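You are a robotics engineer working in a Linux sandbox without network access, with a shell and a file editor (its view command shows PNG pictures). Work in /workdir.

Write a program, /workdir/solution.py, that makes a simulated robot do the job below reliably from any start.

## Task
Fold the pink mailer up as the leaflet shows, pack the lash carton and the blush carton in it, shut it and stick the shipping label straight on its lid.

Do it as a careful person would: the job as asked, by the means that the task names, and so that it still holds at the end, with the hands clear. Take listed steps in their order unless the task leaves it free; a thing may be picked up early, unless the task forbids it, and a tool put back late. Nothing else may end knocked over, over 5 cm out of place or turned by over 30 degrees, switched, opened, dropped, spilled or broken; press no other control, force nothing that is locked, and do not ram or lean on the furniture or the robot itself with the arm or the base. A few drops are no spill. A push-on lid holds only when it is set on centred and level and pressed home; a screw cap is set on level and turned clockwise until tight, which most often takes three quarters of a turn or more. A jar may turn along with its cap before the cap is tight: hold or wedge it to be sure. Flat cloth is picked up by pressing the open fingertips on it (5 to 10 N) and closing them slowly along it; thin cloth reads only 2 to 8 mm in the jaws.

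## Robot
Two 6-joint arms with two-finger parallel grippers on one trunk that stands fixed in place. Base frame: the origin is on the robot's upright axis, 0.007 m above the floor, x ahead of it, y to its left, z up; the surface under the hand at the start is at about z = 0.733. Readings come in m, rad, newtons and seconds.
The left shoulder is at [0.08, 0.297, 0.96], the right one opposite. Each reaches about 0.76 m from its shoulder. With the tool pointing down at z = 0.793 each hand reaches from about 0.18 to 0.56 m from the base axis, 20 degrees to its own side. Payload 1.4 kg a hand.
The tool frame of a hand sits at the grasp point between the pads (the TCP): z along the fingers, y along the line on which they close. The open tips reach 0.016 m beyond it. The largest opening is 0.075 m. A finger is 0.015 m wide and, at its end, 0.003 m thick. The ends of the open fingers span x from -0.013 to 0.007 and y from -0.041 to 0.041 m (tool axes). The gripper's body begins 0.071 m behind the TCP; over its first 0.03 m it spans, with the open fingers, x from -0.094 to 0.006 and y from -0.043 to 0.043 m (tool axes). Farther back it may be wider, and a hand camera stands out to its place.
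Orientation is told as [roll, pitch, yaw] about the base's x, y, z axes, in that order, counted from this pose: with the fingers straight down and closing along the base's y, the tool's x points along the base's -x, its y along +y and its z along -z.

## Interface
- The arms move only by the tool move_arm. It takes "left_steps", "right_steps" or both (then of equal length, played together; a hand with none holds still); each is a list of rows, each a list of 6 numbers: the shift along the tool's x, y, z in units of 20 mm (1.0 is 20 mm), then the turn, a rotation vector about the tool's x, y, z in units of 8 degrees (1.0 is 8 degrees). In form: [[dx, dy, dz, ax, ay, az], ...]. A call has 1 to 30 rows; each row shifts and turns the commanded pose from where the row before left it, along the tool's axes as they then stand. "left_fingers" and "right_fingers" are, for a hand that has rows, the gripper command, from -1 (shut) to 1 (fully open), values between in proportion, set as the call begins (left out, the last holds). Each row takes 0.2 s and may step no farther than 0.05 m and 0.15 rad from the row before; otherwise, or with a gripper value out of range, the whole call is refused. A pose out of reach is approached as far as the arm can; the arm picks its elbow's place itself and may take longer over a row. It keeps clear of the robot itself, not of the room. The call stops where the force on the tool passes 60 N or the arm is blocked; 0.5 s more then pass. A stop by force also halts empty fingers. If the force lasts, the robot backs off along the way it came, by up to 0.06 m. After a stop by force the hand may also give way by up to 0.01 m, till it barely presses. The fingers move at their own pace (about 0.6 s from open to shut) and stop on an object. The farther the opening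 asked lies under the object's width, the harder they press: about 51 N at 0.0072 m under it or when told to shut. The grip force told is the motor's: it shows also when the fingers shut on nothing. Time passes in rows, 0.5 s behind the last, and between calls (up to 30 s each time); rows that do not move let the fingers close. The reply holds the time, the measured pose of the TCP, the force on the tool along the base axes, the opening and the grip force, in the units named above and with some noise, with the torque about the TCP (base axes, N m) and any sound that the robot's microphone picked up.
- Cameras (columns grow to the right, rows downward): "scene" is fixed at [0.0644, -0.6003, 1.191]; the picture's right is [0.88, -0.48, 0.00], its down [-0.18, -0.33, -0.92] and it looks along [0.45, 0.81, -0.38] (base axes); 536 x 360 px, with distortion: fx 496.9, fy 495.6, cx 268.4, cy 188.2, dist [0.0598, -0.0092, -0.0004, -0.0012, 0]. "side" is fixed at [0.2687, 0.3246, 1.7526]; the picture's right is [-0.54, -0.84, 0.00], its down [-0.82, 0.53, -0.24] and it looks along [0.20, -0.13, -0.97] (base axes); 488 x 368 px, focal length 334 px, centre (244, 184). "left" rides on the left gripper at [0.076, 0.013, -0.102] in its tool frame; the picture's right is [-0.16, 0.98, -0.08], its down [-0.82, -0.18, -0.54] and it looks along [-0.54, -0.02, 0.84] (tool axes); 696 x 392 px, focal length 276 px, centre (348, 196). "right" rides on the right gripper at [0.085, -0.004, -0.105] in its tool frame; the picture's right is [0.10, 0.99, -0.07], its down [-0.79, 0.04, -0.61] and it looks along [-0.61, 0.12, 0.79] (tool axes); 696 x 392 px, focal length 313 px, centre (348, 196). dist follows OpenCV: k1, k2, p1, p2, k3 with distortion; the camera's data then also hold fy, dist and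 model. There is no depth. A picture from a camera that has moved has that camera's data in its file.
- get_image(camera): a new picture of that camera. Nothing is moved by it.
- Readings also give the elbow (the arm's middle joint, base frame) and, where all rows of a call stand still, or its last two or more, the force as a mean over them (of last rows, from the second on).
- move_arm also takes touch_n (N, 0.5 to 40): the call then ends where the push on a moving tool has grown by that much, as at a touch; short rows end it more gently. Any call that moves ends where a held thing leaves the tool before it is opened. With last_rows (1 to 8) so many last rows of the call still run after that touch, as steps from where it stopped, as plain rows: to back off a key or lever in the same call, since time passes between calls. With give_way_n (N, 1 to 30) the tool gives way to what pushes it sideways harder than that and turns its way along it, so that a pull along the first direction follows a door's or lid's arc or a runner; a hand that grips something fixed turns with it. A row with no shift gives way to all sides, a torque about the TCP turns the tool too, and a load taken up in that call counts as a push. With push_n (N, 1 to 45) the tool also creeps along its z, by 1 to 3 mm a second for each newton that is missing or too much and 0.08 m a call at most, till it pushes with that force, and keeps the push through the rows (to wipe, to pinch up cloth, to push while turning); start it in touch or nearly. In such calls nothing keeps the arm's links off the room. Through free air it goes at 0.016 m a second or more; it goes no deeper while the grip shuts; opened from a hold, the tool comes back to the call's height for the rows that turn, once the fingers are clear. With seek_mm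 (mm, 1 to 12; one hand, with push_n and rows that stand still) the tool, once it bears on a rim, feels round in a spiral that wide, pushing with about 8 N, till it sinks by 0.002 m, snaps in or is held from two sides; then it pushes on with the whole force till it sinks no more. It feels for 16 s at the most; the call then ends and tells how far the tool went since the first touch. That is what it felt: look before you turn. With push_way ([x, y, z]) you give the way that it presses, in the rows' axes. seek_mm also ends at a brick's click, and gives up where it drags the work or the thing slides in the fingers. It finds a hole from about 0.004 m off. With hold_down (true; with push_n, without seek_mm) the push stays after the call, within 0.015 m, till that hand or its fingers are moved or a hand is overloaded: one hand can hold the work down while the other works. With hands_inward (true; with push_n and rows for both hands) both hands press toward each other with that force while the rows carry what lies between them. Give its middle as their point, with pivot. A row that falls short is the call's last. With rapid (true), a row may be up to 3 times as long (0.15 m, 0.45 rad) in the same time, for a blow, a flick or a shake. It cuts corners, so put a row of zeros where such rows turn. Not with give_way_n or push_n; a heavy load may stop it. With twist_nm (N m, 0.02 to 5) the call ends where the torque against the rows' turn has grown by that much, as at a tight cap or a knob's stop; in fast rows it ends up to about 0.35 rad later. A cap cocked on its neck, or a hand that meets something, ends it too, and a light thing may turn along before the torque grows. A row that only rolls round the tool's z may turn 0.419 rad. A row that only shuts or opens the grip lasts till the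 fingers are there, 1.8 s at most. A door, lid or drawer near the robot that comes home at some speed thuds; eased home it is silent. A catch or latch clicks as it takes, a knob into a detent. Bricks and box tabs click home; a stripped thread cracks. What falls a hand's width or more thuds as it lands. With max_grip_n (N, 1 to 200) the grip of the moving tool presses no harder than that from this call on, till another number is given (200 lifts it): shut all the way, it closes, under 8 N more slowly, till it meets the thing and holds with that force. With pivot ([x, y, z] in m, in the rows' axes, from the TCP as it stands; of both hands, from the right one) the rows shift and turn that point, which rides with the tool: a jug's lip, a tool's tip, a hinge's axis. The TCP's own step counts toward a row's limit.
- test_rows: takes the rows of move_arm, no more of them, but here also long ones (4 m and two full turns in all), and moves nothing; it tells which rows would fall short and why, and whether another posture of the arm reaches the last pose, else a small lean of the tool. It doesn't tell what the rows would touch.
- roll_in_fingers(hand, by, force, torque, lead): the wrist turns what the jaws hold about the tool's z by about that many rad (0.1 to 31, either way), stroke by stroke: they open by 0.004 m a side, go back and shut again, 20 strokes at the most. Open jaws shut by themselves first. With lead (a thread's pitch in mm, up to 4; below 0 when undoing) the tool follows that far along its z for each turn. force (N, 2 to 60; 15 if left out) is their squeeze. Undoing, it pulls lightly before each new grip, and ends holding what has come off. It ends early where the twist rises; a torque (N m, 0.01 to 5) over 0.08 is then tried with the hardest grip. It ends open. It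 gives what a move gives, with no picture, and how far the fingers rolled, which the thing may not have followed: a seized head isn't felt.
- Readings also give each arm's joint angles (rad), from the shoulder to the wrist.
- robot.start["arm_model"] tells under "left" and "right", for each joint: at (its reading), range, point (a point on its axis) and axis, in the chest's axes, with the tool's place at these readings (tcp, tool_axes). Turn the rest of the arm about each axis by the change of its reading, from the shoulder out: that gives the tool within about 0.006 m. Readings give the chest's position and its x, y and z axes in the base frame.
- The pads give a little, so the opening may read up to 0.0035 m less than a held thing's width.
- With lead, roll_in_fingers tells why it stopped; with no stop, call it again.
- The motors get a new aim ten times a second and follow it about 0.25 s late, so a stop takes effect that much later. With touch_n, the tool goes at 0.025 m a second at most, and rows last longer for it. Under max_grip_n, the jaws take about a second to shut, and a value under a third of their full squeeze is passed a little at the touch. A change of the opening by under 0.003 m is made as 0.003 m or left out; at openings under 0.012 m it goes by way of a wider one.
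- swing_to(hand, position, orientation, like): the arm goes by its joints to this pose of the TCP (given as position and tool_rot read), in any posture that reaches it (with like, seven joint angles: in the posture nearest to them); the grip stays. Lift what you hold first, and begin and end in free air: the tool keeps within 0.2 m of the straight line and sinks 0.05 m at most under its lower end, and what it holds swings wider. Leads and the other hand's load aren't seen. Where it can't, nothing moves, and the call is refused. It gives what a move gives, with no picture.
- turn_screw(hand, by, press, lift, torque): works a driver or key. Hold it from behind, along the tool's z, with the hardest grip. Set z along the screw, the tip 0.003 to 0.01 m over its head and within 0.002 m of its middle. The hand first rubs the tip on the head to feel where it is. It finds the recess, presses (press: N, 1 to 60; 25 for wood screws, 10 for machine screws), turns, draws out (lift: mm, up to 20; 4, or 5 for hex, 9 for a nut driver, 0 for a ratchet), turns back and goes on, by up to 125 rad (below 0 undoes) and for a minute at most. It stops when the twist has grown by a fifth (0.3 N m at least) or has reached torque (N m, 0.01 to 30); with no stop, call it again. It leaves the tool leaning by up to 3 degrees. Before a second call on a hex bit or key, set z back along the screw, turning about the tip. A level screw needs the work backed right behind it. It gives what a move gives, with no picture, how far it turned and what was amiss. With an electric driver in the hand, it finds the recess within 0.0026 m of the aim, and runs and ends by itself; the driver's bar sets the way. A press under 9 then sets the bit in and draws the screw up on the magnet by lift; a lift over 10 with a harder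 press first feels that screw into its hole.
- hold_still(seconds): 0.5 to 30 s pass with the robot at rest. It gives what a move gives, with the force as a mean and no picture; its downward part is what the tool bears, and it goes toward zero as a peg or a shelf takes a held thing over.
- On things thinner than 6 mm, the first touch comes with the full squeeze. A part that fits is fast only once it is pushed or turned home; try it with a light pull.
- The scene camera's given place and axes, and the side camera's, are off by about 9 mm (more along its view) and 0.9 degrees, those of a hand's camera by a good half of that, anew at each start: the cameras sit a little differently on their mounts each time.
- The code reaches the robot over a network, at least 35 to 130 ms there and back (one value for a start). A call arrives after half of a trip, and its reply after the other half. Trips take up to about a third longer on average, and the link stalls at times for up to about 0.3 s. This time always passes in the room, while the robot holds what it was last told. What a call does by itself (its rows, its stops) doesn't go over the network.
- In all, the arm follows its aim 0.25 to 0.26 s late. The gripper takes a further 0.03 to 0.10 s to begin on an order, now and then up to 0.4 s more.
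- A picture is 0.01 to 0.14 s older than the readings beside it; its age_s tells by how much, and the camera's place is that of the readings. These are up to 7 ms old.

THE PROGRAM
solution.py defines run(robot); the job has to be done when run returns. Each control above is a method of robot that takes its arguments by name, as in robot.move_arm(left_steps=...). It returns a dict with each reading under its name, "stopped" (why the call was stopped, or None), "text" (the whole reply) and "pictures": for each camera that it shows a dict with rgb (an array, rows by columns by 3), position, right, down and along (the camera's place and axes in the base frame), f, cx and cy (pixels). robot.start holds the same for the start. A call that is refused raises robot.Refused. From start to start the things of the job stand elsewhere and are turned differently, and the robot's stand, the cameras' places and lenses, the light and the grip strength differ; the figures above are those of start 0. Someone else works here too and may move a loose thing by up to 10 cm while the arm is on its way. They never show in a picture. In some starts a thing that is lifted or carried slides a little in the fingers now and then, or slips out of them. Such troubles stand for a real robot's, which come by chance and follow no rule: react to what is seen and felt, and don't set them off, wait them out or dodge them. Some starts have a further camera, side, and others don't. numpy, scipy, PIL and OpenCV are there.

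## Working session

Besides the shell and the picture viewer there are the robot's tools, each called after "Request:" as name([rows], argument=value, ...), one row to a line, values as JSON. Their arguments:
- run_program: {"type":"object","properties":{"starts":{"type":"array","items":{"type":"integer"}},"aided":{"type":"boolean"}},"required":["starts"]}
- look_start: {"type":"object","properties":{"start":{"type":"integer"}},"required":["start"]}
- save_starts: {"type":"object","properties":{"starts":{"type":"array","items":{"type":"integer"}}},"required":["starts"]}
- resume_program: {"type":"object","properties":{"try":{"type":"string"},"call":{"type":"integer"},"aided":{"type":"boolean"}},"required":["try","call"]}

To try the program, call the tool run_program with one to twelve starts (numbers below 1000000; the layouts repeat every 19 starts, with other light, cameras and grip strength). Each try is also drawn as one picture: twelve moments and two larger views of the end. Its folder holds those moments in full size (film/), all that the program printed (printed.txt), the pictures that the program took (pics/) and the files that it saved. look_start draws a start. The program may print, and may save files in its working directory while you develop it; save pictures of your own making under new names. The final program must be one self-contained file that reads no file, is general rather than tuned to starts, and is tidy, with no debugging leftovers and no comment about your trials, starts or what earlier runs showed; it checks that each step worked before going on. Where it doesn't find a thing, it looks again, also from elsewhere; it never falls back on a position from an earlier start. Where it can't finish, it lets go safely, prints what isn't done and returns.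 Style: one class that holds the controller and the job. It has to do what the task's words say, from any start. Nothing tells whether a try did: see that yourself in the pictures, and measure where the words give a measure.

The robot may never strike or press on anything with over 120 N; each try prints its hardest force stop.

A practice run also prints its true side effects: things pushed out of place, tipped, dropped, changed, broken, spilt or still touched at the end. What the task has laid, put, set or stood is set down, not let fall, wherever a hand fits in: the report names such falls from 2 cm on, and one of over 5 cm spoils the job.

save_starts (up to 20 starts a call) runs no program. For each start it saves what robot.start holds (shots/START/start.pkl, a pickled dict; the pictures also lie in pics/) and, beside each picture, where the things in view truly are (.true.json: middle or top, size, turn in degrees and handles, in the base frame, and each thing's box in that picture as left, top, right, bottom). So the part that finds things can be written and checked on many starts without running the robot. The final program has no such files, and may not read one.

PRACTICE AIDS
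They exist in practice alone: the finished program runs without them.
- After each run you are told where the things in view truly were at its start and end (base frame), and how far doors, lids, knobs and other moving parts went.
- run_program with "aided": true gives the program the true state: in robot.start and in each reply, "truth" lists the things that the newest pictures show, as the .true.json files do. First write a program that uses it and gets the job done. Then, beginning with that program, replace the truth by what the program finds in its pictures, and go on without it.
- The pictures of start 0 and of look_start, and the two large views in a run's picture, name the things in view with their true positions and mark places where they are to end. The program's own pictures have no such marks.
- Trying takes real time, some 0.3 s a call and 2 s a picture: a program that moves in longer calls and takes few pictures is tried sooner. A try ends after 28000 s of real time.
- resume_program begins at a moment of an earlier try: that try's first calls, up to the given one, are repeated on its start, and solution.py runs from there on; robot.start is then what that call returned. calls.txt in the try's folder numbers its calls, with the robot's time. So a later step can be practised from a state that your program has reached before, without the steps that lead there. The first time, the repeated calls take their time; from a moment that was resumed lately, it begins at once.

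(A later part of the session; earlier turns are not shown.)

```bash
cd /workdir && cat src/a_head.py src/b_core.py
```

```text
"""Folds a roll-end mailer with two arms, packs two cartons in it, shuts it and labels it.

Lengths are in mm, forces in N and angles in rad unless a name or comment says degrees.
A pose is a 4x4 matrix. The mailer's frame lies on the table under the middle of its floor,
with x toward a side wall, y toward the lid and z up.
"""
import re
from contextlib import suppress
from functools import cache, partial
from itertools import product

import cv2
import numpy as np
from scipy import ndimage
from scipy.optimize import least_squares, minimize
from scipy.spatial.transform import Rotation

DEG = np.pi / 180
SIDE = {"left": 1, "right": -1}
OTHER = {"left": "right", "right": "left"}

# The arm: each joint's axis, the link behind it, its range, its motor's stiffness in N mm / rad,
# and how far it gives, unseen by the motor, for each rad that the motor gives.
AXES = (2, 1, 1, 1, 0, 2)
LINKS = np.array([[20, 0, 0], [0, 0, 264], [245, 0, 60], [0, 0, -74], [0, 0, 0], [-44, 0, -166.3]])
LOW = np.array([-2.58, -1.536, -1.536, -3.107, -1.536, -2.059])
HIGH = np.array([2.58, 2.059, 1.483, -0.035, 1.536, 2.059])
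STIFFNESS = np.array([80, 80, 80, 10, 10, 10]) * 1e3
GIVE = np.array([0.24, 0.11, 0.04, 0.12, 0.08, 0.1])
DOWN = np.diag([-1.0, 1.0, -1.0])
TIP = np.array([0.0, 0.0, 16.0])
BASE = np.eye(4)
SLACK = np.zeros((2, 3))
HOLD = 12.5
MOST_LEAD = 162

# The arm's shape as rows of balls: the frame that carries a row, its first and last ball (x, y, z, radius), its count.
SHAPE = [(frame, np.linspace(first, last, count)) for frame, first, last, count in (
    (6, (0, 0, 10, 6), (-8, 0, -50, 16), 5), (6, (-12, 0, -4, 6), (-79, 0, -55, 10), 5),
    (6, (-85, -35, -67, 11), (-85, 35, -67, 11), 4), (6, (-5, -35, -67, 11), (-5, 35, -67, 11), 4),
    (6, (-45, -33, -67, 13), (-45, 33, -67, 13), 3), (6, (-44, 0, -100, 30), (-44, 0, -166, 33), 4),
    (6, (92, 0, -115, 20), (92, 0, -115, 20), 1), (6, (65, 0, -112, 8), (0, 0, -108, 8), 4),
    (3, (20, 0, -74, 34), (64, 0, -74, 36), 3), (3, (0, -20, 0, 33), (0, 20, 0, 33), 2),
    (2, (0, 0, 40, 45), (205, 0, 60, 35), 6))]

# Poses of the left hand for calibrating on the blank: x, y, height over the table, roll, pitch, yaw.
SURVEY = ((280, 170, 200, 0, 6, -20), (330, 200, 130, -30, 0, -10), (400, 230, 140, 0, -20, -80),
          (470, 230, 130, 15, 15, -105), (370, 230, 160, -5, 5, -65), (400, 150, 140, -20, -25, 10),
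          (300, 160, 130, -10, 18, 25))

# Poses for looking round the table, given in the same way.
ROUNDS = ((400, 380, 200, 0, -25, 0), (270, 400, 195, 0, 8, 20), (420, 200, 200, 0, -30, -20),
          (370, 440, 190, 0, -20, 50), (300, 200, 195, 0, 0, -20))

# The label, how high it lies on its feeder, and the cartons' usual sizes.
LABEL = np.array([(30, -42.5, 0), (30, 42.5, 0), (-30, 42.5, 0), (-30, -42.5, 0)])
FEEDER_HEIGHT = 75
FEEDER_TOP = ((-35, 5), (35, 5), (35, 65), (-35, 65))
CARTONS = {"lash": np.array([96, 45]), "blush": np.array([52, 52])}
CARTON_HEIGHT = 17.5

# The mailer's die cut.
CARD = 2.7
LID_TOP = 64.2
HALF_OUTLINE = np.array([
    (12, -119.5), (95, -119.5), (95, -117.5), (123, -115.5), (147, -101.5), (147, -62.5), (144, -58),
    (161.3, -58), (161.3, -53.6), (168, -53.6), (229, -51.3), (229, -40), (231.5, -38), (231.5, -20),
    (229, -18), (229, 18), (231.5, 20), (231.5, 38), (229, 40), (229, 51.3), (168, 53.6), (161.3, 53.6),
    (161.3, 58), (144, 58), (147, 62.5), (147, 101.5), (123, 115.5), (95, 117.5), (91, 119.4), (87.2, 122),
    (98, 124.5), (110, 131.5), (121, 142.5), (131, 155), (140.3, 170), (140.3, 205), (87.2, 222.5),
    (87.2, 229.2), (82, 229.2), (82, 266), (80.5, 273.7), (76.1, 280.1), (69.7, 284.5), (62, 286)])
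OUTLINE = np.r_[HALF_OUTLINE, HALF_OUTLINE[::-1] * [-1, 1], [(-9, -113), (-4, -109), (4, -109), (9, -113)]]
OUTLINE = np.c_[OUTLINE, np.full(len(OUTLINE), CARD)]
HUB = np.array([0, 45, 0])
FREE_DEPTH = 460

# Where the right hand passes lower than the feeder's top while it folds its side.
RIGHT_SWEEP = ((300, -125, 0), (335, -34, 0), (320, 56, 0), (275, 175, 0))

# Nooks of the outline that face each other: a fingertip's seat in the one and in the other (x, y, way out in degrees).
NOOKS = [((-114, 124, 166), (114, 124, 14))]
for far_nook in ((154, 65, 45), (114, 124, 14), (89, 230, 37)):
    NOOKS += [((-154, -65, -135), far_nook), ((154, -65, -45), (-far_nook[0], far_nook[1], 180 - far_nook[2]))]

# Its panels: the one it hangs on, the way from there, how far out its crease lies, and its corners on the blank.
PANELS = {
    "floor": (None, (0, 0), 0, [(-98.2, -56.5), (98.2, -56.5), (98.2, 56.5), (-98.2, 56.5)]),
    "front": ("floor", (0, -1), 56.5, [(95, -56.5), (-95, -56.5), (-95, -119.4), (95, -119.4)]),
    "back": ("floor", (0, 1), 56.5, [(-95, 56.5), (95, 56.5), (95, 119.4), (-95, 119.4)]),
    "lid": ("back", (0, 1), 119.4, [(-87.2, 119.4), (87.2, 119.4), (87.2, 229.2), (-87.2, 229.2)]),
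    "tuck": ("lid", (0, 1), 229.2, [(-82, 229.2), (82, 229.2), (82, 270), (76, 281), (66, 286),
                                    (-66, 286), (-76, 281), (-82, 270)]),
    **{f"{side} {name}": (parent.format(side), (-sign, 0), crease, [(-sign * x, y) for x, y in corners])
       for side, sign in SIDE.items() for name, parent, crease, corners in (
           ("front ear", "front", 95, [(95, -59.5), (95, -117.5), (123, -115.5), (147, -101.5), (147, -62.5)]),
           ("back ear", "back", 95, [(95, 59.5), (95, 117.5), (123, 115.5), (147, 101.5), (147, 62.5)]),
           ("outer", "floor", 98.2, [(98.2, -58), (98.2, 58), (161.3, 58), (161.3, -58)]),
           ("top", "{} outer", 161.3, [(161.3, -53.6), (161.3, 53.6), (168, 53.6), (168, -53.6)]),
           ("inner", "{} top", 168, [(168, -53.6), (168, 53.6), (229, 51.3), (229, -51.3)]),
           ("wing", "lid", 87.2, [(87.2, 222.5), (87.2, 122), (98, 124.5), (110, 131.5), (121, 142.5),
                                  (131, 155), (140.3, 170), (140.3, 205)]))}}

# How far the creases that don't stay within 0 to 100 degrees may be found bent.
SWING = {"ear": (-56, 101), "lid": (-52, 93), "wing": (-12, 113), "tuck": (-12, 113)}


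def require(condition, trouble):
    if not condition:
        raise RuntimeError(trouble)


def turn(axis, angle):
    """Rotation matrix about the x, y or z axis (0, 1, 2)."""
    c, s = np.cos(angle), np.sin(angle)
    i, j = (axis + 1) % 3, (axis + 2) % 3
    rot = np.eye(3)
    rot[i, i], rot[i, j], rot[j, i], rot[j, j] = c, -s, s, c
    return rot


def from_rotvec(vec):
    return cv2.Rodrigues(np.array(vec, float))[0]


def to_rotvec(rot):
    return Rotation.from_matrix(rot).as_rotvec()


def pose(place=(0, 0, 0), rot=None):
    out = np.eye(4)
    out[:3, 3] = place
    if rot is not None:
        out[:3, :3] = rot
    return out


def nudge(six):
    """The small pose given by a shift and a rotation vector."""
    return pose(six[:3], from_rotvec(six[3:]))


def level_pose(x, y, z, yaw):
    return pose((x, y, z), turn(2, yaw))


def yaw_of(frame):
    return np.arctan2(frame[1, 0], frame[0, 0])


def invert(frame):
    return pose(-frame[:3, :3].T @ frame[:3, 3], frame[:3, :3].T)


def carry(frame, points):
    return np.asarray(points, float) @ frame[:3, :3].T + frame[:3, 3]


def between(a, b, share):
    spin = to_rotvec(a[:3, :3].T @ b[:3, :3])
    return pose(a[:3, 3] + share * (b[:3, 3] - a[:3, 3]), a[:3, :3] @ from_rotvec(share * spin))


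def unit(vec):
    vec = np.asarray(vec, float)
    return vec / (np.linalg.norm(vec, axis=-1, keepdims=True) + 1e-12)


def wrap(angle, period=2 * np.pi):
    return (angle + period / 2) % period - period / 2


def hand_rot(roll, pitch, yaw):
    """A hand's orientation from angles in degrees, counted from fingers down and closing along y."""
    return turn(2, yaw * DEG) @ turn(1, pitch * DEG) @ turn(0, roll * DEG) @ DOWN


def slant(lean, heading):
    """The direction that leans from straight down toward a heading, both in degrees."""
    return turn(2, heading * DEG) @ [np.sin(lean * DEG), 0, -np.cos(lean * DEG)]


def aimed(along, camera):
    """A hand's orientation from the way its fingers point and the side on which its camera stands."""
    along = unit(along)
    closing = unit(np.cross(along, camera))
    return np.array([np.cross(closing, along), closing, along]).T


def spot(frame, place, rot, push=(0, 0, 0), at=None):
    """A point of a path, given in a frame: the fingertips' pose, and their force and torque for a push at a point."""
    torque = np.zeros(3) if at is None else np.cross(np.subtract(at, place), push)
    return frame @ pose(place, rot), np.array([push, torque]) @ frame[:3, :3].T


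def folded(angles):
    """For each panel, the pose that takes it from the flat blank to where the creases' angles (degrees) put it."""
    frames = {"floor": BASE}
    for name, (parent, way, crease, _) in PANELS.items():
        if parent:
            rot = from_rotvec(np.array([way[1], -way[0], 0]) * angles.get(name, 0) * DEG)
            hinge = np.array([way[0] * crease, way[1] * crease, CARD / 2])
            frames[name] = frames[parent] @ pose(hinge - rot @ hinge, rot)
    return frames


def arm_frames(hand, joints):
    """The frames at the six joints, each turned by its joint, and then the tool's."""
    place, rot, frames = np.array([60.0, 300 * SIDE[hand], 960]), np.eye(3), []
    for axis, angle, link in zip(AXES, joints, LINKS):
        rot = rot @ turn(axis, angle)
        frames.append(pose(place, rot))
        place = place + rot @ link
    return frames + [pose(place, rot @ DOWN)]


def arm_joints(hand, tool):
    """The joint angles for a tool pose, and how far they are from their limits (below 0: out of reach)."""
    rot = tool[:3, :3] @ DOWN
    wrist = tool[:3, 3] - rot @ LINKS[5] - [60, 300 * SIDE[hand], 960]
    yaw = np.arctan2(wrist[1], wrist[0])
    rest = turn(2, -yaw) @ rot
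    pitch = np.arctan2(rest[0, 2], rest[2, 2])
    out, up = np.hypot(wrist[0], wrist[1]) - 20 + 74 * np.sin(pitch), wrist[2] + 74 * np.cos(pitch)
    span, upper, fore = np.hypot(out, up), 264, np.hypot(245, 60)
    shoulder = np.arctan2(out, up) - np.arccos(np.clip((upper**2 + span**2 - fore**2) / (2 * upper * span), -1, 1))
    elbow = np.arccos(np.clip((span**2 - upper**2 - fore**2) / (2 * upper * fore), -1, 1)) - np.arctan2(245, 60)
    joints = np.array([yaw, shoulder, elbow, pitch - shoulder - elbow,
                       -np.arcsin(np.clip(rest[1, 2], -1, 1)), np.arctan2(rest[1, 0], rest[1, 1])])
    return joints, min((joints - LOW).min(), (HIGH - joints).min(), (upper + fore - span) / 100)


def on_the_way(hand, a, b, share):
    """A pose between two fingertip poses; a wide turn goes round the way that the arm's joints can."""
    if np.linalg.norm(to_rotvec(a[:3, :3].T @ b[:3, :3])) < 2:
        return between(a, b, share)
    joints = np.mean([arm_joints(hand, tip @ pose(-TIP))[0] for tip in (a, b)], 0)
    middle = pose((a + b)[:3, 3] / 2, arm_frames(hand, joints)[6][:3, :3])
    return between(a, middle, 2 * share) if share < 0.5 else between(middle, b, 2 * share - 1)


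def within_reach(hand, tip, joints):
    """The fingertip pose nearest to tip that the arm can take from these joint angles; it gives up orientation first."""
    if arm_joints(hand, tip @ pose(-TIP))[1] >= 0.07:
        return tip

    def misfit(x):
        gap = invert(tip) @ arm_frames(hand, x)[6] @ pose(TIP)
        return np.r_[gap[:3, 3], 30 * to_rotvec(gap[:3, :3])]

    low, high = np.r_[LOW[:2] + 0.07, -1.0, LOW[3:] + 0.07], HIGH - 0.07
    fit = least_squares(misfit, np.clip(joints, low + 0.01, high - 0.01), bounds=(low, high), max_nfev=20, ftol=1e-3)
    return arm_frames(hand, fit.x)[6] @ pose(TIP)


def arm_balls(frames):
    """Balls (x, y, z, radius) that fill the hand and the forearm."""
    return np.concatenate([np.c_[carry(frames[index], row[:, :3]), row[:, 3]] for index, row in SHAPE])


def ball_gap(some, others):
    return (np.linalg.norm(some[:, None, :3] - others[:, :3], axis=2) - some[:, None, 3] - others[:, 3]).min()


def block_gap(balls, frame, half):
    """How far the nearest of the balls is from a block, given by its middle's frame and half its size."""
    beyond = np.abs(carry(invert(frame), balls[:, :3])) - half
    return (np.linalg.norm(np.maximum(beyond, 0), axis=1) + np.minimum(beyond.max(1), 0) - balls[:, 3]).min()


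def body_gap(frames):
    """How far the hand is from where the robot's own guard stops it in front of the shoulders."""
    guard = np.c_[carry(frames[6], [(-32, 0, -67), (82, 0, -120), (-44, 0, -185)]), [93, 45, 45]]
    upper_arm = np.c_[np.linspace(frames[0][:3, 3] - [0, 0, 60], frames[2][:3, 3], 8), np.full(8, 30)]
    return min(block_gap(guard, pose((0, 0, 829)), (138, 440, 21)), ball_gap(guard[:2], upper_arm))


def joint_torques(frames, point, force, torque=None):
    """The torque about each joint of a force and a torque that act at a point of the hand."""
    places = np.array([f[:3, 3] for f in frames[:6]])
    axes = np.array([f[:3, axis] for f, axis in zip(frames, AXES)])
    return np.cross(axes, point - places) @ force + (0 if torque is None else axes @ torque)


def true_tool(hand, joints, errors):
    """The tool's pose, given the joints' zero errors (6), the give of elbow and wrist (3) and a shift (3)."""
    frames = arm_frames(hand, joints)
    sag = joint_torques(frames, carry(frames[6], (-44, 0, -105)), np.array([0, 0, -0.011]))
    tool = arm_frames(hand, joints + errors[:6] + np.r_[0, 0, errors[6:9] * (sag[2:5] - [2.5, 0, 0]), 0])[6]
    tool[:3, 3] += errors[9:12]
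    return tool


def camera_pose(picture):
    u, _, v = np.linalg.svd(np.array([picture["right"], picture["down"], picture["along"]]).T)
    return pose(1000 * np.asarray(picture["position"]), u @ v)


def project(view, points, eye=None):
    """Pixels (column, row) and depths of points in a view."""
    local = carry(invert(view["eye"] if eye is None else eye), points)
    depth = np.maximum(local[..., 2], 1)
    u, v = local[..., 0] / depth, local[..., 1] / depth
    if view.get("dist") is not None:
        k1, k2, p1, p2, k3 = view["dist"]
        r = np.minimum(u * u + v * v, 1)
        gain = 1 + r * (k1 + r * (k2 + r * k3))
        u, v = u * gain + 2 * p1 * u * v + p2 * (r + 2 * u * u), v * gain + p1 * (r + 2 * v * v) + 2 * p2 * u * v
    pixels = np.stack([view["f"] * u + view["cx"] - 0.5, view.get("fy", view["f"]) * v + view["cy"] - 0.5], -1)
    return pixels, local[..., 2]


def in_view(view, pixels, depth, border=3):
    rows, cols = view["rgb"].shape[:2]
    return (depth > 15) & (pixels >= border).all(-1) & (pixels < [cols - 1 - border, rows - 1 - border]).all(-1)


def sample(image, pixels):
    """Interpolated values of an image at a 2-d array of pixels."""
    pixels = np.clip(pixels, -1e4, 1e4).astype(np.float32)
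    return cv2.remap(image, pixels[..., 0], pixels[..., 1], cv2.INTER_LINEAR, borderMode=cv2.BORDER_REPLICATE)


def along_edges(corners, step, shortest=8):
    """Points spread along a closed polygon's longer edges, and the edges' directions there."""
< truncated lines 325-326 >
...or a, b in zip(corners, np.roll(corners, -1, 0)):
        length = np.linalg.norm(b - a)
        if length >= shortest:
            count = max(1, int(length / step))
            points += [a + (b - a) * (i + 0.5) / count for i in range(count)]
            ways += [(b - a) / length] * count
    return np.array(points), np.array(ways)


def on_plane(view, pixels, height):
    """Where the rays through pixels of an undistorted view meet a level plane (x, y)."""
    rays = np.c_[(pixels + 0.5 - [view["cx"], view["cy"]]) / view["f"], np.ones(len(pixels))] @ view["eye"][:3, :3].T
    return view["eye"][:2, 3] + rays[:, :2] * (height - view["eye"][2, 3]) / np.minimum(rays[:, 2:], -0.05)


def match_shape(image, inner, outer, turns=range(0, 360, 4)):
    """Finds where a top view is high in one polygon and low in and around another: x, y, yaw and the mean contrast."""
    best = (-np.inf,)
    for yaw in np.array(turns) * DEG:
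        inside, around = (cv2.fillPoly(np.zeros((141, 141), np.float32), [np.int32(
            (np.array(corners)[:, :2] @ turn(2, yaw)[:2, :2].T / 5 + 70)[:, ::-1] * 16)], 1, shift=4)
            for corners in (inner, outer))
        around = cv2.dilate(around, np.ones((9, 9), np.uint8))
        score = cv2.filter2D(np.float32(image), -1, inside - 0.5 * around * (1 - inside), borderType=cv2.BORDER_CONSTANT)
        best = max(best, (score.max() / inside.sum(), *np.unravel_index(score.argmax(), score.shape), yaw))
    contrast, row, col, yaw = best
    return 5 * row, 5 * col - 800, yaw, contrast


def log_colour(rgb):
    return np.log(cv2.GaussianBlur(rgb.astype(np.float32), (0, 0), 0.7) + 12)


def log_pink(rgb):
    """How pink each pixel is; neither brightness nor a colour cast changes the differences."""
    return log_colour(rgb) @ np.float32([1, -2, 1])


def strongest_step(image, usable, pixels, normals, reach):
    """Where the image falls most steeply along each normal: offsets in pixels and heights of the steps."""
    offsets = np.arange(-reach - 3, reach + 3.01, 0.5)
    lines = pixels[:, None] + offsets[None, :, None] * normals[:, None]
    values, good = sample(image, lines), sample(usable.astype(np.float32), lines) > 0.5
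    fall = 0.65 * (values[:, 4:-8] - values[:, 8:-4] + values[:, 5:-7] - values[:, 7:-5])
    index = np.arange(len(fall))
    best = (fall * (good[:, 12:] & good[:, :-12])).argmax(1).clip(1, fall.shape[1] - 2)
    before, peak, after = (fall[index, best + i] for i in (-1, 0, 1))
    fine = ((before - after) / (before + after - 2 * peak - 1e-9) / 4).clip(-0.5, 0.5)
    return offsets[6:-6][best] + fine, peak * (good[index, best] & good[index, best + 12])


def follow_edges(views, place, choose, size, reaches):
    """Fits a model to where the views' images fall off across its edges.

    place gives the edges' points for size numbers, each in units of its own doubt; choose gives for them and a view
    the outward normals and which points show. reaches tell, round by round, how far to search, in mm.
    Returns the numbers, and for each point in how many views it fitted and in how many it should have.
    """
    numbers = np.zeros(size)
    for reach in reaches:
        points, matches = place(numbers), []
        for view in views:
            pixels, depth = project(view, points)
            normals, shown = choose(view, numbers)
            shown = shown & in_view(view, pixels, depth)
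            span = int(np.clip(reach * view["f"] / np.median(depth[shown] if shown.any() else 500), 2, 40))
            offset, height = strongest_step(view["image"], view["usable"], pixels, normals, span)
            found = shown & (height > 0.3)
            shown &= sample(np.float32(view["usable"]), pixels[None])[0] > 0.5
            matches.append((view, found, shown, (pixels + offset[:, None] * normals)[found], normals[found] / max(0.7, span / 5)))

        def misfits(x):
            moved = place(x)
            return [((project(view, moved[found])[0] - targets) * across).sum(1) for view, found, _, targets, across in matches]

        numbers = least_squares(lambda x: np.concatenate(misfits(x) + [x / 2] * 8), numbers, loss="cauchy", max_nfev=8).x
    fitted = np.zeros(len(points))
    for (_, found, *_), misfit in zip(matches, misfits(numbers)):
        fitted[found] += np.abs(misfit) < 3
    return numbers, fitted, sum(shown | found for _, found, shown, *_ in matches)


def panel_model():
    """The panels' corners (eight each), points along their edges and the points a step on, each with its panel's index."""
    groups = [[], [], []]
    for index, (*_, corners) in enumerate(PANELS.values()):
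        points, ways = along_edges(np.array(corners), 12)
        for group, places in zip(groups, ((corners + corners[-1:] * 4)[:8], points, points + 12 * ways)):
            group += [(index, x, y, CARD / 2, 1) for x, y in places]
    return [(np.array(group)[:, 0].astype(int), np.array(group)[:, 1:]) for group in groups]


MODEL = panel_model()
EXTENTS = np.array([np.r_[np.max(c, 0) + np.min(c, 0), np.ptp(c, 0) - 2] / 2 for *_, c in PANELS.values()])


class MailerJob:
    """The controller of both arms and the job that they do."""

    def __init__(self, robot):
        self.robot = robot
        self.reading = robot.start
        self.aim = {hand: self.read_tool(hand) for hand in SIDE}
        self.errors = {hand: np.zeros(12) for hand in SIDE}
        self.trim = {hand: np.zeros(6) for hand in SIDE}
        self.goal = {hand: (self.aim[hand] @ pose(TIP), SLACK) for hand in SIDE}
        self.load = {hand: SLACK for hand in SIDE}
        pictures = robot.start["pictures"]
        self.mount = {hand: invert(self.aim[hand]) @ camera_pose(pictures[hand]) for hand in SIDE}
        self.fixed_eye = {name: camera_pose(pictures[name]) for name in pictures if name not in SIDE}
        self.table = 740.0
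        self.middle = 0.0
        self.box = self.held = pose((400, 0, self.table))
        self.label = self.corner = None
        self.cartons, self.places, self.way_back = {}, {}, {}
        self.rolled, self.adrift = set(), set()
        self.angles = dict.fromkeys(PANELS, 0.0)
        self.heard = []
        self.colours, self.unhidden = {}, {}

    # ---------------------------------------------------------------- readings

    def read_tool(self, hand):
        rot = Rotation.from_euler("xyz", self.reading[hand + "_tool_rot"]).as_matrix() @ DOWN
        return pose(1000 * np.asarray(self.reading[hand + "_position"]), rot)

    def read_joints(self, hand):
        return arm_joints(hand, self.read_tool(hand))[0]

    def tool(self, hand):
        joints = self.read_joints(hand)
        if self.goal[hand][1].any():
            joints -= GIVE * (arm_joints(hand, self.aim[hand])[0] - self.trim[hand] - joints)
        return true_tool(hand, joints, self.errors[hand])

    def tip(self, hand):
        """The pose of the point midway between the fingertips."""
        return self.tool(hand) @ pose(TIP)

    def opening(self, hand):
        return 1000 * self.reading[hand + "_gripper_width"]

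    def force(self, hand):
        return np.asarray(self.reading[hand + "_wrist_force"], float)

    def look(self, camera):
        view = dict(self.robot.get_image(camera=camera)["pictures"][camera], name=camera)
        if camera in SIDE:
            view.update(joints=self.read_joints(camera), eye=self.tool(camera) @ self.mount[camera])
        else:
            view.update(eye=self.fixed_eye[camera])
        return view

    # ---------------------------------------------------------------- motion

    def motor_joints(self, hand, tip):
        """The joint readings at which the fingertips truly have this pose."""
        wanted = tip @ pose(-TIP)
        target = arm_joints(hand, wanted)[0]
        joints = target
        for _ in range(2):
            joints = joints + target - arm_joints(hand, true_tool(hand, joints, self.errors[hand]))[0]
        return joints

    def command(self, hand, tip, push):
        """The tool pose to ask for, so that the soft arm has its fingertips at tip while they push with push."""
        possible = within_reach(hand, tip, self.read_joints(hand))
        gap = invert(tip) @ possible
        if np.linalg.norm(gap[:3, 3]) > 10 or np.linalg.norm(to_rotvec(gap[:3, :3])) > 0.5:
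            raise RuntimeError(f"the {hand} hand can't reach {tip[:3, 3].round()}")
        bent(self, hand, gap)
        joints = self.motor_joints(hand, possible)
        frames = arm_frames(hand, joints)
        strain = joint_torques(frames, tip[:3, 3], *push) * (1 + GIVE) / STIFFNESS
        lead = np.linalg.norm((arm_frames(hand, joints + strain)[6] - frames[6])[:3, 3])
        joints += self.trim[hand] + strain * MOST_LEAD / max(lead, MOST_LEAD)
        frames = arm_frames(hand, np.clip(joints, LOW + 0.04, HIGH - 0.04))
        return pose((max(0, -body_gap(frames)), 0, 0)) @ frames[6]

    def braced(self, hand, tip, push):
        """The path point at which a hand that holds the mailer down meets the other hand's sideways push."""
        here, force = self.goal[hand][0], -0.8 * push[0] * [1, 1, 0]
        twist = np.cross((tip - here)[:3, 3], force) * [0, 0, self.opening(hand) > 1]
        return here, self.load[hand] + [force, twist]

    def move(self, fingers=None, speed=150, squeeze=None, **paths):
        """Takes the hands together through lists of (fingertip pose, push), at most at speed in mm/s.

        A hand that has no list and holds the mailer down pushes back against the other.
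        """
        self.load.update({hand: path[-1][1] for hand, path in paths.items()})
        for hand in set(SIDE) - set(paths):
            if self.load[hand][0, 2] < 0.1 - HOLD and self.goal[hand][0][2, 3] < self.table + 60:
                paths[hand] = [self.braced(hand, *point) for point in paths[OTHER[hand]]]
        stops = {hand: [] for hand in paths}
        for index in range(max(map(len, paths.values()))):
            goals = {hand: path[min(index, len(path) - 1)] for hand, path in paths.items()}
            count = 1
            for hand, (tip, push) in goals.items():
                step = invert(self.goal[hand][0]) @ tip
                count = max(count, np.linalg.norm(step[:3, 3]) / (0.2 * speed),
                            np.linalg.norm(to_rotvec(step[:3, :3])) / 0.125,
                            np.linalg.norm(push[0] - self.goal[hand][1][0]) / 6)
            count = int(np.ceil(count))
            for hand, (tip, push) in goals.items():
                start, load = self.goal[hand]
                stops[hand] += [self.command(hand, on_the_way(hand, start, tip, i / count), load + (push - load) * i / count)
                                for i in range(1, count + 1)]
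                self.goal[hand] = (tip, push)
        options = {hand + "_fingers": width / 37.5 - 1 for hand, width in (fingers or {}).items()}
        self.send(stops, options if squeeze is None else dict(options, max_grip_n=squeeze))

    def send(self, stops, options):
        """Turns commanded tool poses into rows and plays them; a call that ends as the jaws' load gives way goes on."""
        rows, served = {hand: [] for hand in stops}, []
        for index, aims in enumerate(zip(*stops.values())):
            steps = [invert(self.aim[hand]) @ aim for hand, aim in zip(stops, aims)]
            count = int(max(max(np.linalg.norm(s[:3, 3]) / 48, np.linalg.norm(to_rotvec(s[:3, :3])) / 0.147)
                            for s in steps)) + 1
            served += [index] * count
            for hand, aim, step in zip(stops, aims, steps):
                spin = to_rotvec(step[:3, :3]) / count
                rows[hand] += [np.r_[from_rotvec(-i * spin) @ step[:3, 3] / count / 20, spin / (8 * DEG)].tolist()
                               for i in range(count)]
                self.aim[hand] = aim
        for first in range(0, len(served), 30):
            self.note(self.robot.move_arm(**{h + "_steps": r[first:first + 30] for h, r in rows.items()}, **options))
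            slip = re.search(r"row (\d+).*left the tool", self.reading["stopped"] or "")
            if slip:
                index = served[first + int(slip[1]) - 1]
                return self.send({hand: aims[index:] for hand, aims in stops.items()}, options)
            self.check_call()

    def wait(self, seconds):
        self.note(self.robot.hold_still(seconds=seconds))
        self.check_call()

    def check_call(self):
        """Raises an error if the last call was stopped or fell short; the hands' goals are then where they are."""
        hands = [hand for hand in SIDE if self.reading["stopped"] or hand + " hand out of reach" in self.reading["text"]]
        for hand in hands:
            self.aim[hand], self.adrift = self.read_tool(hand), set(SIDE)
            self.goal[hand], self.trim[hand], self.load[hand] = (self.tip(hand), SLACK), np.zeros(6), SLACK
        require(not hands, self.reading["stopped"] or "a place was out of reach")

    def travel(self, width, points):
        """Takes empty hands to path points in free air, where they drop their corrections and get back in step."""
        self.trim.update({hand: np.zeros(6) for hand in points})
        self.move(fingers=dict.fromkeys(points, width), speed=220, **{hand: [point] for hand, point in points.items()})
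        for hand in self.adrift & set(points):
            self.anchor(hand)

    def anchor(self, hand):
        """In free air, brings the arm's own command back in step with the aim; a stop leaves them apart."""
        place, rot = self.aim[hand][:3, 3] / 1000, Rotation.from_matrix(self.aim[hand][:3, :3] @ DOWN).as_euler("xyz")
        with suppress(self.robot.Refused):
            self.note(self.robot.swing_to(hand=hand, position=place.tolist(), orientation=rot.tolist(),
                                          like=list(self.reading[hand + "_joint angles"])))
            self.adrift.remove(hand)

    def note(self, reply):
        """Takes in a call's reply; a stop has set both arms' commands to where they stood."""
        self.reading = reply
        self.heard += [line for line in reply["text"].splitlines() if "click" in line or "thud" in line]
        if reply["stopped"]:
            self.aim, self.adrift = {hand: self.read_tool(hand) for hand in SIDE}, set(SIDE)

    def clicked(self):
        return any("click" in sound for sound in self.heard)

    def settle(self, *hands, within=1.0):
        """In free air, corrects the commands for what friction and weight keep the hands from their goals."""
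        for _ in range(3):
            off = [h for h in hands if np.linalg.norm(self.tip(h)[:3, 3] - self.goal[h][0][:3, 3]) > within]
            if not off:
                break
            for hand in off:
                miss = self.motor_joints(hand, self.goal[hand][0]) - self.read_joints(hand)
                self.trim[hand] = np.clip(self.trim[hand] + 0.8 * miss, -0.04, 0.04)
            self.move(**{hand: [self.goal[hand]] for hand in off})
```

```bash
cd /workdir && cat src/e_fold.py
```

```text
    # ---------------------------------------------------------------- path points on the mailer

    def near(self, hand, place, along, camera=(0, -1, 0), push=(0, 0, 0), pad=(0, 0, 0), on=BASE, at=None):
        """A path point in the mailer's frame, given for the left hand and mirrored for the right.

        pad leads from place to the middle of the jaws; on is a panel's frame that carries it all along.
        """
        mirror = np.diag([SIDE[hand], 1, 1])
        flip = mirror @ on[:3, :3]
        rot = aimed(flip @ along, flip @ camera)
        shift = rot[:, 1] * np.sign(rot[:, 1] @ flip @ pad) * np.linalg.norm(pad)
        return spot(self.box, mirror @ carry(on, place) + shift, rot, mirror @ push, None if at is None else mirror @ at)

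    def panel(self, name, **angles):
        """A panel's frame in the mailer's, with some creases at other angles; wing stands for the left wing."""
        return folded({**self.angles, **angles, "left wing": angles.get("wing", 0)})[name]

    def place_of(self, hand):
        """Where a hand's fingertips are in the mailer's frame, mirrored for the right hand."""
        return carry(invert(self.box), self.tip(hand)[:3, 3]) * [SIDE[hand], 1, 1]

    def lag(self, hand):
        """How far a hand's fingertips are from their goal, along the base's axes."""
        return (self.tip(hand) - self.goal[hand][0])[:3, 3]

    def shifted(self, hand, by):
        """The path point, without a push, that lies by so much (mailer's axes, mirrored) from the hand's goal."""
        return pose(self.box[:3, :3] @ (np.array([SIDE[hand], 1, 1]) * by)) @ self.goal[hand][0], SLACK

    def rise(self, hand, height=110):
        """Path points that take the load off a hand and raise it clear of the walls."""
        return [self.shifted(hand, (0, 0, 0)), self.shifted(hand, (0, -10, max(0, height - self.place_of(hand)[2])))]

    def on_floor(self, y, z, press=0):
        return self.near("right", (0, y, z), slant(32, 2), slant(90, -192), (0, 0, -press))

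    def hold_floor(self, y):
        """Presses the mailer's floor on the table with the right hand's shut fingers."""
        self.move(fingers={"right": 0}, speed=200, right=[self.on_floor(y, z) for z in (60, 10, 4)] + [self.on_floor(y, 4, 25)]); status(self, "hold", "right")

    def let_go(self, hand, back, width=30):
        """Takes the load off a hand, opens it to width and draws it back."""
        if self.load[hand].any():
            self.move(**{hand: [self.shifted(hand, (0, 0, 0))]})
        self.move(fingers={hand: width}, **{hand: [self.shifted(hand, by) for by in ((0, 0, 0), (0, 0, 0), back)]})

    def grip(self, hand, force=200):
        """Shuts the jaws where they are; gives the width of what they hold."""
        for _ in range(3):
            self.move(fingers={hand: 0}, squeeze=force, **{hand: [self.goal[hand]] * (2 if force > 50 else 4)})
            if self.reading[hand + "_finger_force"] > 1.2:
                break
        return self.opening(hand)

    def grip_card(self, hand, name):
        require(1 < self.grip(hand) < 12, f"the {hand} hand missed the {name}")

    # ---------------------------------------------------------------- folding the tray

    def by_edge(self, hand, crease, y, pitch=0.0):
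        """Gives a function for path points on arcs about the crease of a side panel that lies flat."""
        def arc(radius, angle, lean, inward=0, lift=0, pad=0, z=0):
            c, s = np.cos(angle * DEG), np.sin(angle * DEG)
            return self.near(hand, (crease - radius * c, y, z + radius * s), slant(lean, 0) + [0, pitch, 0], pad=(pad, 0, 0),
                             push=(inward * c + lift * s, 0, lift * c - inward * s))
        return arc

    def prise(self, hand, arc, length, push, top=46):
        """Bends a flat side panel up by its cut edge, so that it stays ajar."""
        self.move(fingers={hand: 0}, speed=200, **{hand: [arc(length + 8, 0, 3, z=z) for z in (60, 8)]})
        path = [arc(length + 8, 0, 3, 0, -4)] * 2 + [arc(length + 4, 0, 3, 3, -4), arc(length, 0, 3, push + 0.5, -4), arc(length, 0, 3, push, -1)]
        path += [arc(length, a, 3 - 0.4 * a, push, 1.6 * min(1, a / 13)) for a in np.array([0, 0.1, 0.25, 0.5, 0.75, 1]) * top]
        self.move(speed=100, **{hand: path})
        status(self, "V", hand)
        self.move(fingers={hand: 0}, **{hand: [arc(length + 2, top - 6, -10), arc(length + 20, top - 16, 5)]})

    def pinch(self, hand, arc, length, depth=26):
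        """Gets a finger under a panel that is ajar and pinches it."""
        self.move(fingers={hand: 30}, **{hand: [arc(length + 20, 16, 35, pad=15), arc(length + 12, 0, 48, pad=15, z=10)]})
        status(self, "before", hand)
        self.move(speed=60, **{hand: [arc(length - 10, 0, 48, 1, 0, 15, z=9)]})
        status(self, "in", hand)
        self.move(speed=80, **{hand: [arc(length - 14, 28, 48, 2, 1, 15), arc(length - depth, 42, 48, 1, 1, 15)]})
        status(self, "under", hand)
        self.move(fingers={hand: 0}, squeeze=200, speed=40, **{hand: [arc(length - depth, 42, 48)]})
        status(self, "grip", hand)
        return self.opening(hand) > 1

    def on_front_wall(self, hand, angle, push=(0, 0, 0), back=0, lift=0, x=-45, lean=30, draw=1 / 3, at=None):
        """The path point at which a hand has the front wall between its jaws."""
        along = slant(90, 90 - lean)
        return self.near(hand, (x, -82.5, CARD / 2) - back * along, along, (-1, 0, 0), push,
                         on=pose((0, -lift * draw, lift)) @ folded({"front": angle})["front"], at=at)

    def on_wing(self, wall, lid=0, push=(0, 0, 0), depth=0, lift=0, tilt=0, dip=30, rake=11, gap=0, at=None):
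        """The path point at which the left hand has the lid's wing between its jaws, the floor tilted about its front edge."""
        frame = pose((0, -56.5 - lift / 3, lift), turn(0, tilt * DEG)) @ pose((0, 56.5, 0))
        frame = frame @ folded({"back": wall - tilt, "lid": lid})["lid"]
        along = turn(1, rake * DEG) @ slant(90, -dip)
        return self.near("left", (-96, 184, CARD / 2) + depth * along, along, (0, -1, 0), push, (0, 0, gap / 2), frame, at)

    def take_ear(self, wall, pitch):
        """Pinches a wall's left ear; gives a function for path points that swing the wall."""
        way = PANELS[wall][1][1]
        for push in (5.8, 7, 8, 7):
            self.prise("left", self.by_edge("left", -95, 82 * way), 52, push)
            if self.pinch("left", self.by_edge("left", -95, 90 * way, pitch), 52):
                break
            self.let_go("left", (-40, 0, 50))
            self.locate(["left"], {f"left {wall} ear": 0})
        else:
            raise RuntimeError(f"the {wall} wall's ear could not be pinched")
        grasp = invert(self.box) @ self.tip("left")

        def point(angle, push=(0, 0, 0), back=0):
            tip = folded({wall: angle})[wall] @ grasp @ pose((0, 0, -back))
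            return spot(self.box, tip[:3, 3], tip[:3, :3], push)
        return point

    def bend_back_wall(self, target):
        """Bends the back wall up a little by its left ear, and draws the blank by that ear to a pose."""
        self.hold_floor(30)
        ear = self.take_ear("back", -0.2)
        self.move(left=[ear(15, (0, -0.5, 2)), ear(35, (0, -1, 1.5)), ear(58, (0, -1, 1)), ear(58, (0, 0, -3))]); status(self, 58, "left"); snap(self, "l")
        self.move(left=[ear(30, (0, 0, -1))])
        self.move(speed=200, right=[self.on_floor(30, 4), self.on_floor(30, 60)]); status(self, "free", "left")
        self.box = target
        self.move(speed=120, left=[ear(30)], right=[self.on_floor(-36, 60)])
        trim = self.trim["left"]
        self.settle("left", within=3); status(self, "drawn", "left")
        self.hold_floor(-36)
        self.trim["left"] = trim
        self.move(fingers={"left": 26}, left=[ear(30, back=back) for back in (0, 0, 0, 50)]); status(self, "off", "left")

    def raise_front_wall(self):
        """Pulls the front wall up by its left ear and takes it over with the right hand."""
        if not self.load["right"].any():
            self.hold_floor(-36)
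        ear = self.take_ear("front", 0.45)
        self.move(left=[ear(15, (0, 0.5, 2)), ear(32, (0, 1, 1.5)), ear(52, (0, 1, 1)), ear(52, (0, 0, -3))]); status(self, 50, "left")
        self.move(fingers={"right": 31}, speed=200, right=self.rise("right", 80) + [self.on_front_wall("right", 56, back=66)]); status(self, "over", "left")
        self.move(speed=60, right=[self.on_front_wall("right", 50, back=55), self.on_front_wall("right", 50)]); snap(self, "f")
        self.grip_card("right", "front wall"); status(self, "pinch", "right")
        self.move(fingers={"left": 26}, left=[ear(50, back=back) for back in (0, 0, 0, 50)]); status(self, "off", "left")

    def take_front_wall(self, hand, point):
        """Pinches the front wall once it stands up; point gives the hand's path points for how far back it is."""
        self.move(fingers={hand: 42}, speed=200, **{hand: [self.aside(hand), point(back=66)]})
        self.move(**{hand: [point()]})
        self.grip_card(hand, "front wall"); status(self, "grip", hand)

    def crease_front_wall(self):
        """Bends the front wall well beyond upright with the right hand, so that it stays up."""
        wall = lambda angle, press=0: self.on_front_wall("right", angle, (0, 0, -press), at=(-30, -15, 0))
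        self.move(right=[wall(70, 6)] + [wall(130, 6)] * 4, left=[self.shifted("left", (-30, 0, 20))]); status(self, "bent", "right"); snap(self, "r t")
        self.move(right=[wall(90, 2), wall(64)])

    def raise_back_wall(self):
        """Swings the blank up by a wing of its lid, pinches that wing and creases the back wall between both hands."""
        wall = lambda *a, **k: self.on_front_wall("right", *a, **k)
        low = lambda x, y, z: self.near("left", (x, y, z), slant(53, 5), pad=(0, 0, 36))
        swing = [(46, 5, 8, 36, -4, 27, 24, 0), (50, 10, 22, 55, 10, 22, 6, 0), (54, 15, 37, 74, 22, 15, 6, 15), (56, 15, 48, 90, 30, 11, 6, 15)]
        self.box = self.box @ pose((0, -30, 0))
        way = [low(-190, 170, 70), low(-175, 185, 14), low(-96, 190, 14)]
        if self.angles["back"] > 38:
            way, swing = [self.on_wing(self.angles["back"], self.angles["lid"], depth=depth, dip=10, rake=22) for depth in (-70, 0)], []
        self.move(fingers={"left": 72}, speed=200, right=[wall(46)], left=[self.shifted("left", (-20, 0, 40))] + way[:-1]); status(self, "by", "left")
        self.move(speed=100, left=way[-1:]); status(self, "in", "left")
        for front, lift, tilt, angle, dip, rake, gap, away in swing:
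            self.box, pull = self.box @ pose((0, away, 0)), 1.3 * slant(180 + angle, 90)
            self.move(fingers={"left": gap + 3}, left=[self.on_wing(angle, 0, pull, 0, lift, tilt, dip, rake, gap)],
                      right=[wall(front, 0.3 * pull, lift=lift)]); status(self, "swung", "left", "right")
        self.grip_card("left", "lid's wing"); status(self, "lid", "left", "right")
        depth = self.place_of("left")[0] + 96 + self.place_of("right")[0] + 45

        def bend(*steps):
            paths = {"left": [], "right": []}
            for front, lift, tilt, angle, lid, pull, press in steps:
                push = np.array([0, -pull, -press])
                at = (-25, 20, 70 + lift + 1.5 * tilt) if lift else carry(folded({"back": angle})["back"], (-70, 112, 0))
                paths["left"].append(self.on_wing(angle, lid, push, depth, lift, tilt, at=at))
                paths["right"].append(wall(front, -push, lift=lift, at=at) if lift else wall(front, (0, pull, -3), at=(-70, -56.5, 0)))
            self.move(**paths); status(self, f"bend {steps[-1][3:]}", "left", "right"); snap(self, "l")

        bend((62, 25, 30, 96, 0, 4.5, 2.5), (66, 38, 10, 104, 0, 5.5, 3.5), (60, 48, -14, 126, -4, 10, 6))
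        bend((60, 12, 0, 140, -14, 11, 7))
        bend((60, 0, 0, 142, -22, 8, 13), (62, 0, 0, 142, -42, 4, 18))
        bend((62, 0, 0, 148, -50, 2, 28))
        for _ in range(7):
            height = self.lag("left")[2]
            self.wait(7); status(self, "held", "left", "right")
            if height - 1.5 < self.lag("left")[2] < -10:
                break
        bend((62, 0, 0, 135, -45, 0, 7), (62, 0, 0, 100, -26, 0.5, 0))
        self.move(fingers={"left": 40}, left=[self.on_wing(94, -24, depth=depth - out) for out in (0, 0, 60)]); status(self, "off", "left")

    def holding(self, hand, angle, press=0, lift=0, back=0):
        """The path point at which a hand holds the mailer by its front wall."""
        x, lean, short = (-32, 44, 24) if hand in self.rolled else (-40, 40, 6)
        tip, push = self.on_front_wall(hand, angle, (0, 0, -press), back + short, lift, x, lean, 0, (-25, -48, 0))
        return self.held @ invert(self.box) @ tip, push

    def upright(self):
        """The angle at which the front wall is held; leaning in, it would be in the way of the first inner wall."""
        return 89.5 if self.rolled else 86.5

    def hold_front_wall(self, hand, target=None):
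        """Pinches the front wall, takes the mailer to a pose and presses it on the table with that wall upright."""
        angle, self.held = self.angles["front"], self.box
        self.take_front_wall(hand, partial(self.holding, hand, angle))
        if target is not None:
            up, self.box, self.held = self.holding(hand, angle - 5, lift=8), target, target
            self.move(**{hand: [up] + [self.holding(hand, angle - 5, lift=8)] * 2})
            if np.linalg.norm(to_rotvec((invert(self.goal[hand][0]) @ self.tip(hand))[:3, :3])) > 0.07:
                self.move(speed=80, **{hand: [self.holding(hand, angle)]}); status(self, "twisted", hand)
                self.move(fingers={hand: 14}, **{hand: [self.holding(hand, angle)] * 2})
                self.grip_card(hand, "front wall")
        self.move(speed=80, **{hand: [self.holding(hand, angle, 2), self.holding(hand, self.upright(), HOLD)]}); status(self, "hold", hand)
        require(self.opening(hand) > 1, "the front wall slipped out of the jaws")
        self.angles["front"] = self.upright()

    def leave_front_wall(self, hand):
        self.let_go(hand, (-30, 0, 55), 34)
        self.move(speed=200, **{hand: [self.aside(hand)]})

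    def fold_ear(self, hand, wall):
        way, name = 1 if wall == "back" else -1, f"left {wall} ear"
        keys = ((self.angles[wall], 46, -10, -72), (88, 49, 50, -42), (88, 48, 84, -97), (85, 51, 87, -87)) if way > 0 else (
            (self.angles[wall], 45, 50, -150), (86, 45, 35, -140), (84, 40, 18, -128), (80, 34, 5, -120))

        def point(angle, pull=0, gap=4, up=0, radius=39):
            tilt, lean, heading, camera = (np.interp(angle, (0, 55, 95, 140), values) for values in zip(*keys))
            frame = folded({wall: tilt, name: angle})[name]
            return self.near(hand, carry(frame, (-95 - radius, way * (76 + 7 * way), -gap)) + [0, 0, up], slant(lean, heading), slant(90, camera), frame[:3, :3] @ [pull / 4, 0, pull])
        start = min(40, self.angles[f"{hand} {wall} ear"])
        self.move(fingers={hand: 0}, speed=200, **{hand: [point(0, 0, 5, 60, 90), point(min(0, start), 0, 19 + 5 * way, 6, 72), point(start, 0, 19 + 5 * way, 4)]}); status(self, "at", hand)
        self.move(speed=100, **{hand: [point(a, 0.6 + a / 50) for a in (15, 35, 55, 75, 95)]}); status(self, 90, hand)
        self.move(speed=100, **{hand: [point(120, 2.8)] + [point(150, 3.2)] * 3}); status(self, 140, hand); snap(self, "t")
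        self.move(**{hand: [point(125, 1), point(100, up=8), point(75, up=14), point(60, gap=14, up=16)]}); status(self, "off", hand)
        self.move(**{hand: [self.shifted(hand, (-70, 0, 30))]})

    def on_strip(self, hand, outer, ridge, radius, lean, pull=0, gap=0, z=-3, pitch=0.55):
        frame = folded({"left outer": outer, "left top": ridge / 2, "left inner": ridge / 2})["left inner"]
        return self.near(hand, carry(frame, (-168 - radius, -12, z)), slant(lean, 0) + [0, pitch, 0], push=frame[:3, :3] @ [0, 0, pull], pad=(-gap / 2, 0, 0))

    def right_back_wall(self, hand):
        """Pulls the back wall upright by the ear that is folded in."""
        ear = carry(folded({"left back ear": self.angles[hand + " back ear"]})["left back ear"], (-128, 88, CARD / 2))

        def point(wall, back=0, *push):
            return self.near(hand, ear - back * along, along, (0, 0, 1), *push, on=self.panel("back", back=wall))

        along, wall = unit((0.1, -1, -0.6)), self.angles["back"]
        self.move(fingers={hand: 34}, speed=200, **{hand: [point(wall, back) for back in (60, 45, 0)]}); status(self, "astride", hand)
        self.grip(hand, 10)
        self.move(**{hand: [point(100, 0, (0, -0.7, -2))] * 3}); status(self, "pulled", hand)
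        self.move(fingers={hand: 34}, **{hand: [point(96, back) for back in (0, 0, 60)]})

    def lift_side(self, hand):
        """Takes a side's strip between the jaws while the other hand lifts the mailer, and bends it up at its foot."""
        def point(outer, ridge, lift=0, pull=0, gap=0, back=0):
            frame, along = folded({"left outer": outer, "left top": ridge / 2, "left inner": ridge / 2})["left inner"], unit((1, 0.6, 0))
            return self.near(hand, (-205, -12, CARD / 2) - back * along, along, push=frame[:3, :3] @ [-pull, 0, lift], pad=(0, 0, gap / 2), on=frame)
        low = lambda x, z: self.near(hand, (x, -12, z), slant(50, 0) + [0, 0.6, 0], pad=(0, 0, 33))
        other = OTHER[hand]
        lifted = partial(self.holding, other, 90 if self.rolled else 44, 0)
        self.move(fingers={hand: 66}, speed=200, **{hand: [low(-255, 80), low(-250, 10)]}); status(self, "by", hand)
        self.move(**{other: [lifted(42)]})
        self.move(**{other: [lifted(42 - np.clip(self.lag(other)[2], -12, 0))]}); status(self, "lifted", other); snap(self, "F")
        self.move(speed=100, **{hand: [low(-200, 10)]}); status(self, "at", hand)
        self.move(speed=80, **{other: [lifted(0), self.holding(other, self.upright(), HOLD)]})
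        self.move(fingers={hand: 0}, squeeze=200, **{hand: [point(10, 28, 1, 1, 50), point(16, 24, 2, 1, 20), point(22, 18, 3, 1)]}); status(self, "pinch", hand, other)
        self.move(**{hand: [point(a, r, 3.5, 1.5) for a, r in ((36, 10), (55, 5), (75, 3), (92, 3), (92, 3), (92, 3))]}); status(self, "up", hand, other); snap(self, "f")
        self.move(**{hand: [point(70, 0, 1), point(50, 0)]})
        self.move(fingers={hand: 30}, **{hand: [point(50, 0, back=back) for back in (0, 0, 45)]}); status(self, "off", hand, other)

    def roll_side(self, hand):
        """Stands a side's outer wall up and bends the strip over the ears, so that it ends between the open jaws."""
        point = partial(self.on_strip, hand)
        outer, ridge = self.angles[f"{hand} outer"], self.angles[f"{hand} top"] + self.angles[f"{hand} inner"]
        if ridge > 75:
            ridge, lean = max(100, ridge), lambda angle: 15 + 0.6 * (90 - angle)
            self.move(fingers={hand: 62}, **{hand: [point(outer, ridge, 38, lean(outer), 0, 62, z) for z in (-60, -20, -3)]}); status(self, "astride", hand)
            self.move(fingers={hand: 48}, speed=60, **{hand: [point(a, ridge, 38, lean(a), 1, 42) for a in np.linspace(outer, 92, 6)]}); status(self, "up", hand)
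            return
        self.move(fingers={hand: 0}, **{hand: [point(outer, ridge, 85, 40, z=-22), point(outer, ridge, 33, 46, z=-18)]}); status(self, "under", hand)
        self.move(**{hand: [point(a, ridge + 4, 33, 46 - (a - 55) * 0.75, (a - 45) / 25) for a in (62, 76, 90)]}); status(self, "up", hand); snap(self, "f")
        self.move(fingers={hand: 64}, **{hand: [point(90, ridge + 12, 37, 18, 1.8, g) for g in (10, 37, 64)]}); status(self, "open", hand)
        self.move(**{hand: [point(90, max(a, ridge + 12), 42, 18, 4, 64) for a in (30, 55)]}); status(self, 55, hand)
        self.move(fingers={hand: 58}, **{hand: [point(90, a, 38, 8, 4, 58) for a in (80, 105)]}); status(self, 105, hand); snap(self, "f")

    def lock_side(self, hand, above=False):
        """Squeezes a side's inner wall against the outer one, rocking to lift its tabs over the floor, and presses them in."""
        def astride(z, gap, press, y=2, pitch=0.7, lean=0):
            return self.near(hand, (-100 + gap / 2, y, z), (lean, pitch, -1), push=(0, 0, -press), at=(-95, -25, 63) if press > 10 else None)

        if above:
            self.move(fingers={hand: 44}, **{hand: [astride(90, 24, 0, -25), astride(18, 24, 0, -2)]})
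        else:
            for gap, z, press in ((48, 39, 5), (38, 26, 5), (29, 17, 1)):
                self.move(fingers={hand: gap}, squeeze=200, **{hand: [astride(z, gap, press, 12 - gap / 2, 0.8 - gap / 200)]}); status(self, gap, hand)
        require(self.lag(hand)[2] < 22, "the jaws did not get astride the side wall")
        rocking = [astride(18, 24 - 14 * share, -1, -2, 0.66, 0.13 * np.sin(np.pi * share)) for share in np.linspace(-0.2, 1.1, 14).clip(0, 1)]
        for squeeze in (24, 36, 200, 200):
            if self.opening(hand) > 13:
                self.move(fingers={hand: 0}, squeeze=squeeze, **{hand: rocking}); status(self, f"soft {squeeze}", hand)
        if 6 < self.opening(hand) < 13:
            for width, squeeze, press in ((0, 7, 14), (0, 200, 12), (0, 7, 14), (12.5, 7, 16), (12.5, 7, 22)):
                if not self.clicked():
                    self.move(fingers={hand: width}, squeeze=squeeze, **{hand: [astride(12, 10, p) for p in (2, 2, 4, press, press, press, 2)]}); status(self, f"pressed {press}", hand)
        self.move(**{hand: [astride(14, 10, 0)]})
        self.let_go(hand, (0, -20, 90), 40)

    def press_ridge(self, hand):
        """Presses the tabs of a rolled side home."""
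        point = lambda z, press=0: self.near(hand, (-89, -8, z), (0.08, 0.45, -1), (-1, 0, 0), (0, 0, -press))
        self.move(fingers={hand: 0}, speed=200, **{hand: [self.aside(hand), point(90), point(74)]})
        for press in (6, 15, 25):
            self.move(**{hand: [point(66, press)] * 2}); status(self, press, hand)
        self.move(speed=200, **{hand: [point(68), point(100), self.aside(hand)]}); status(self, "off")
```

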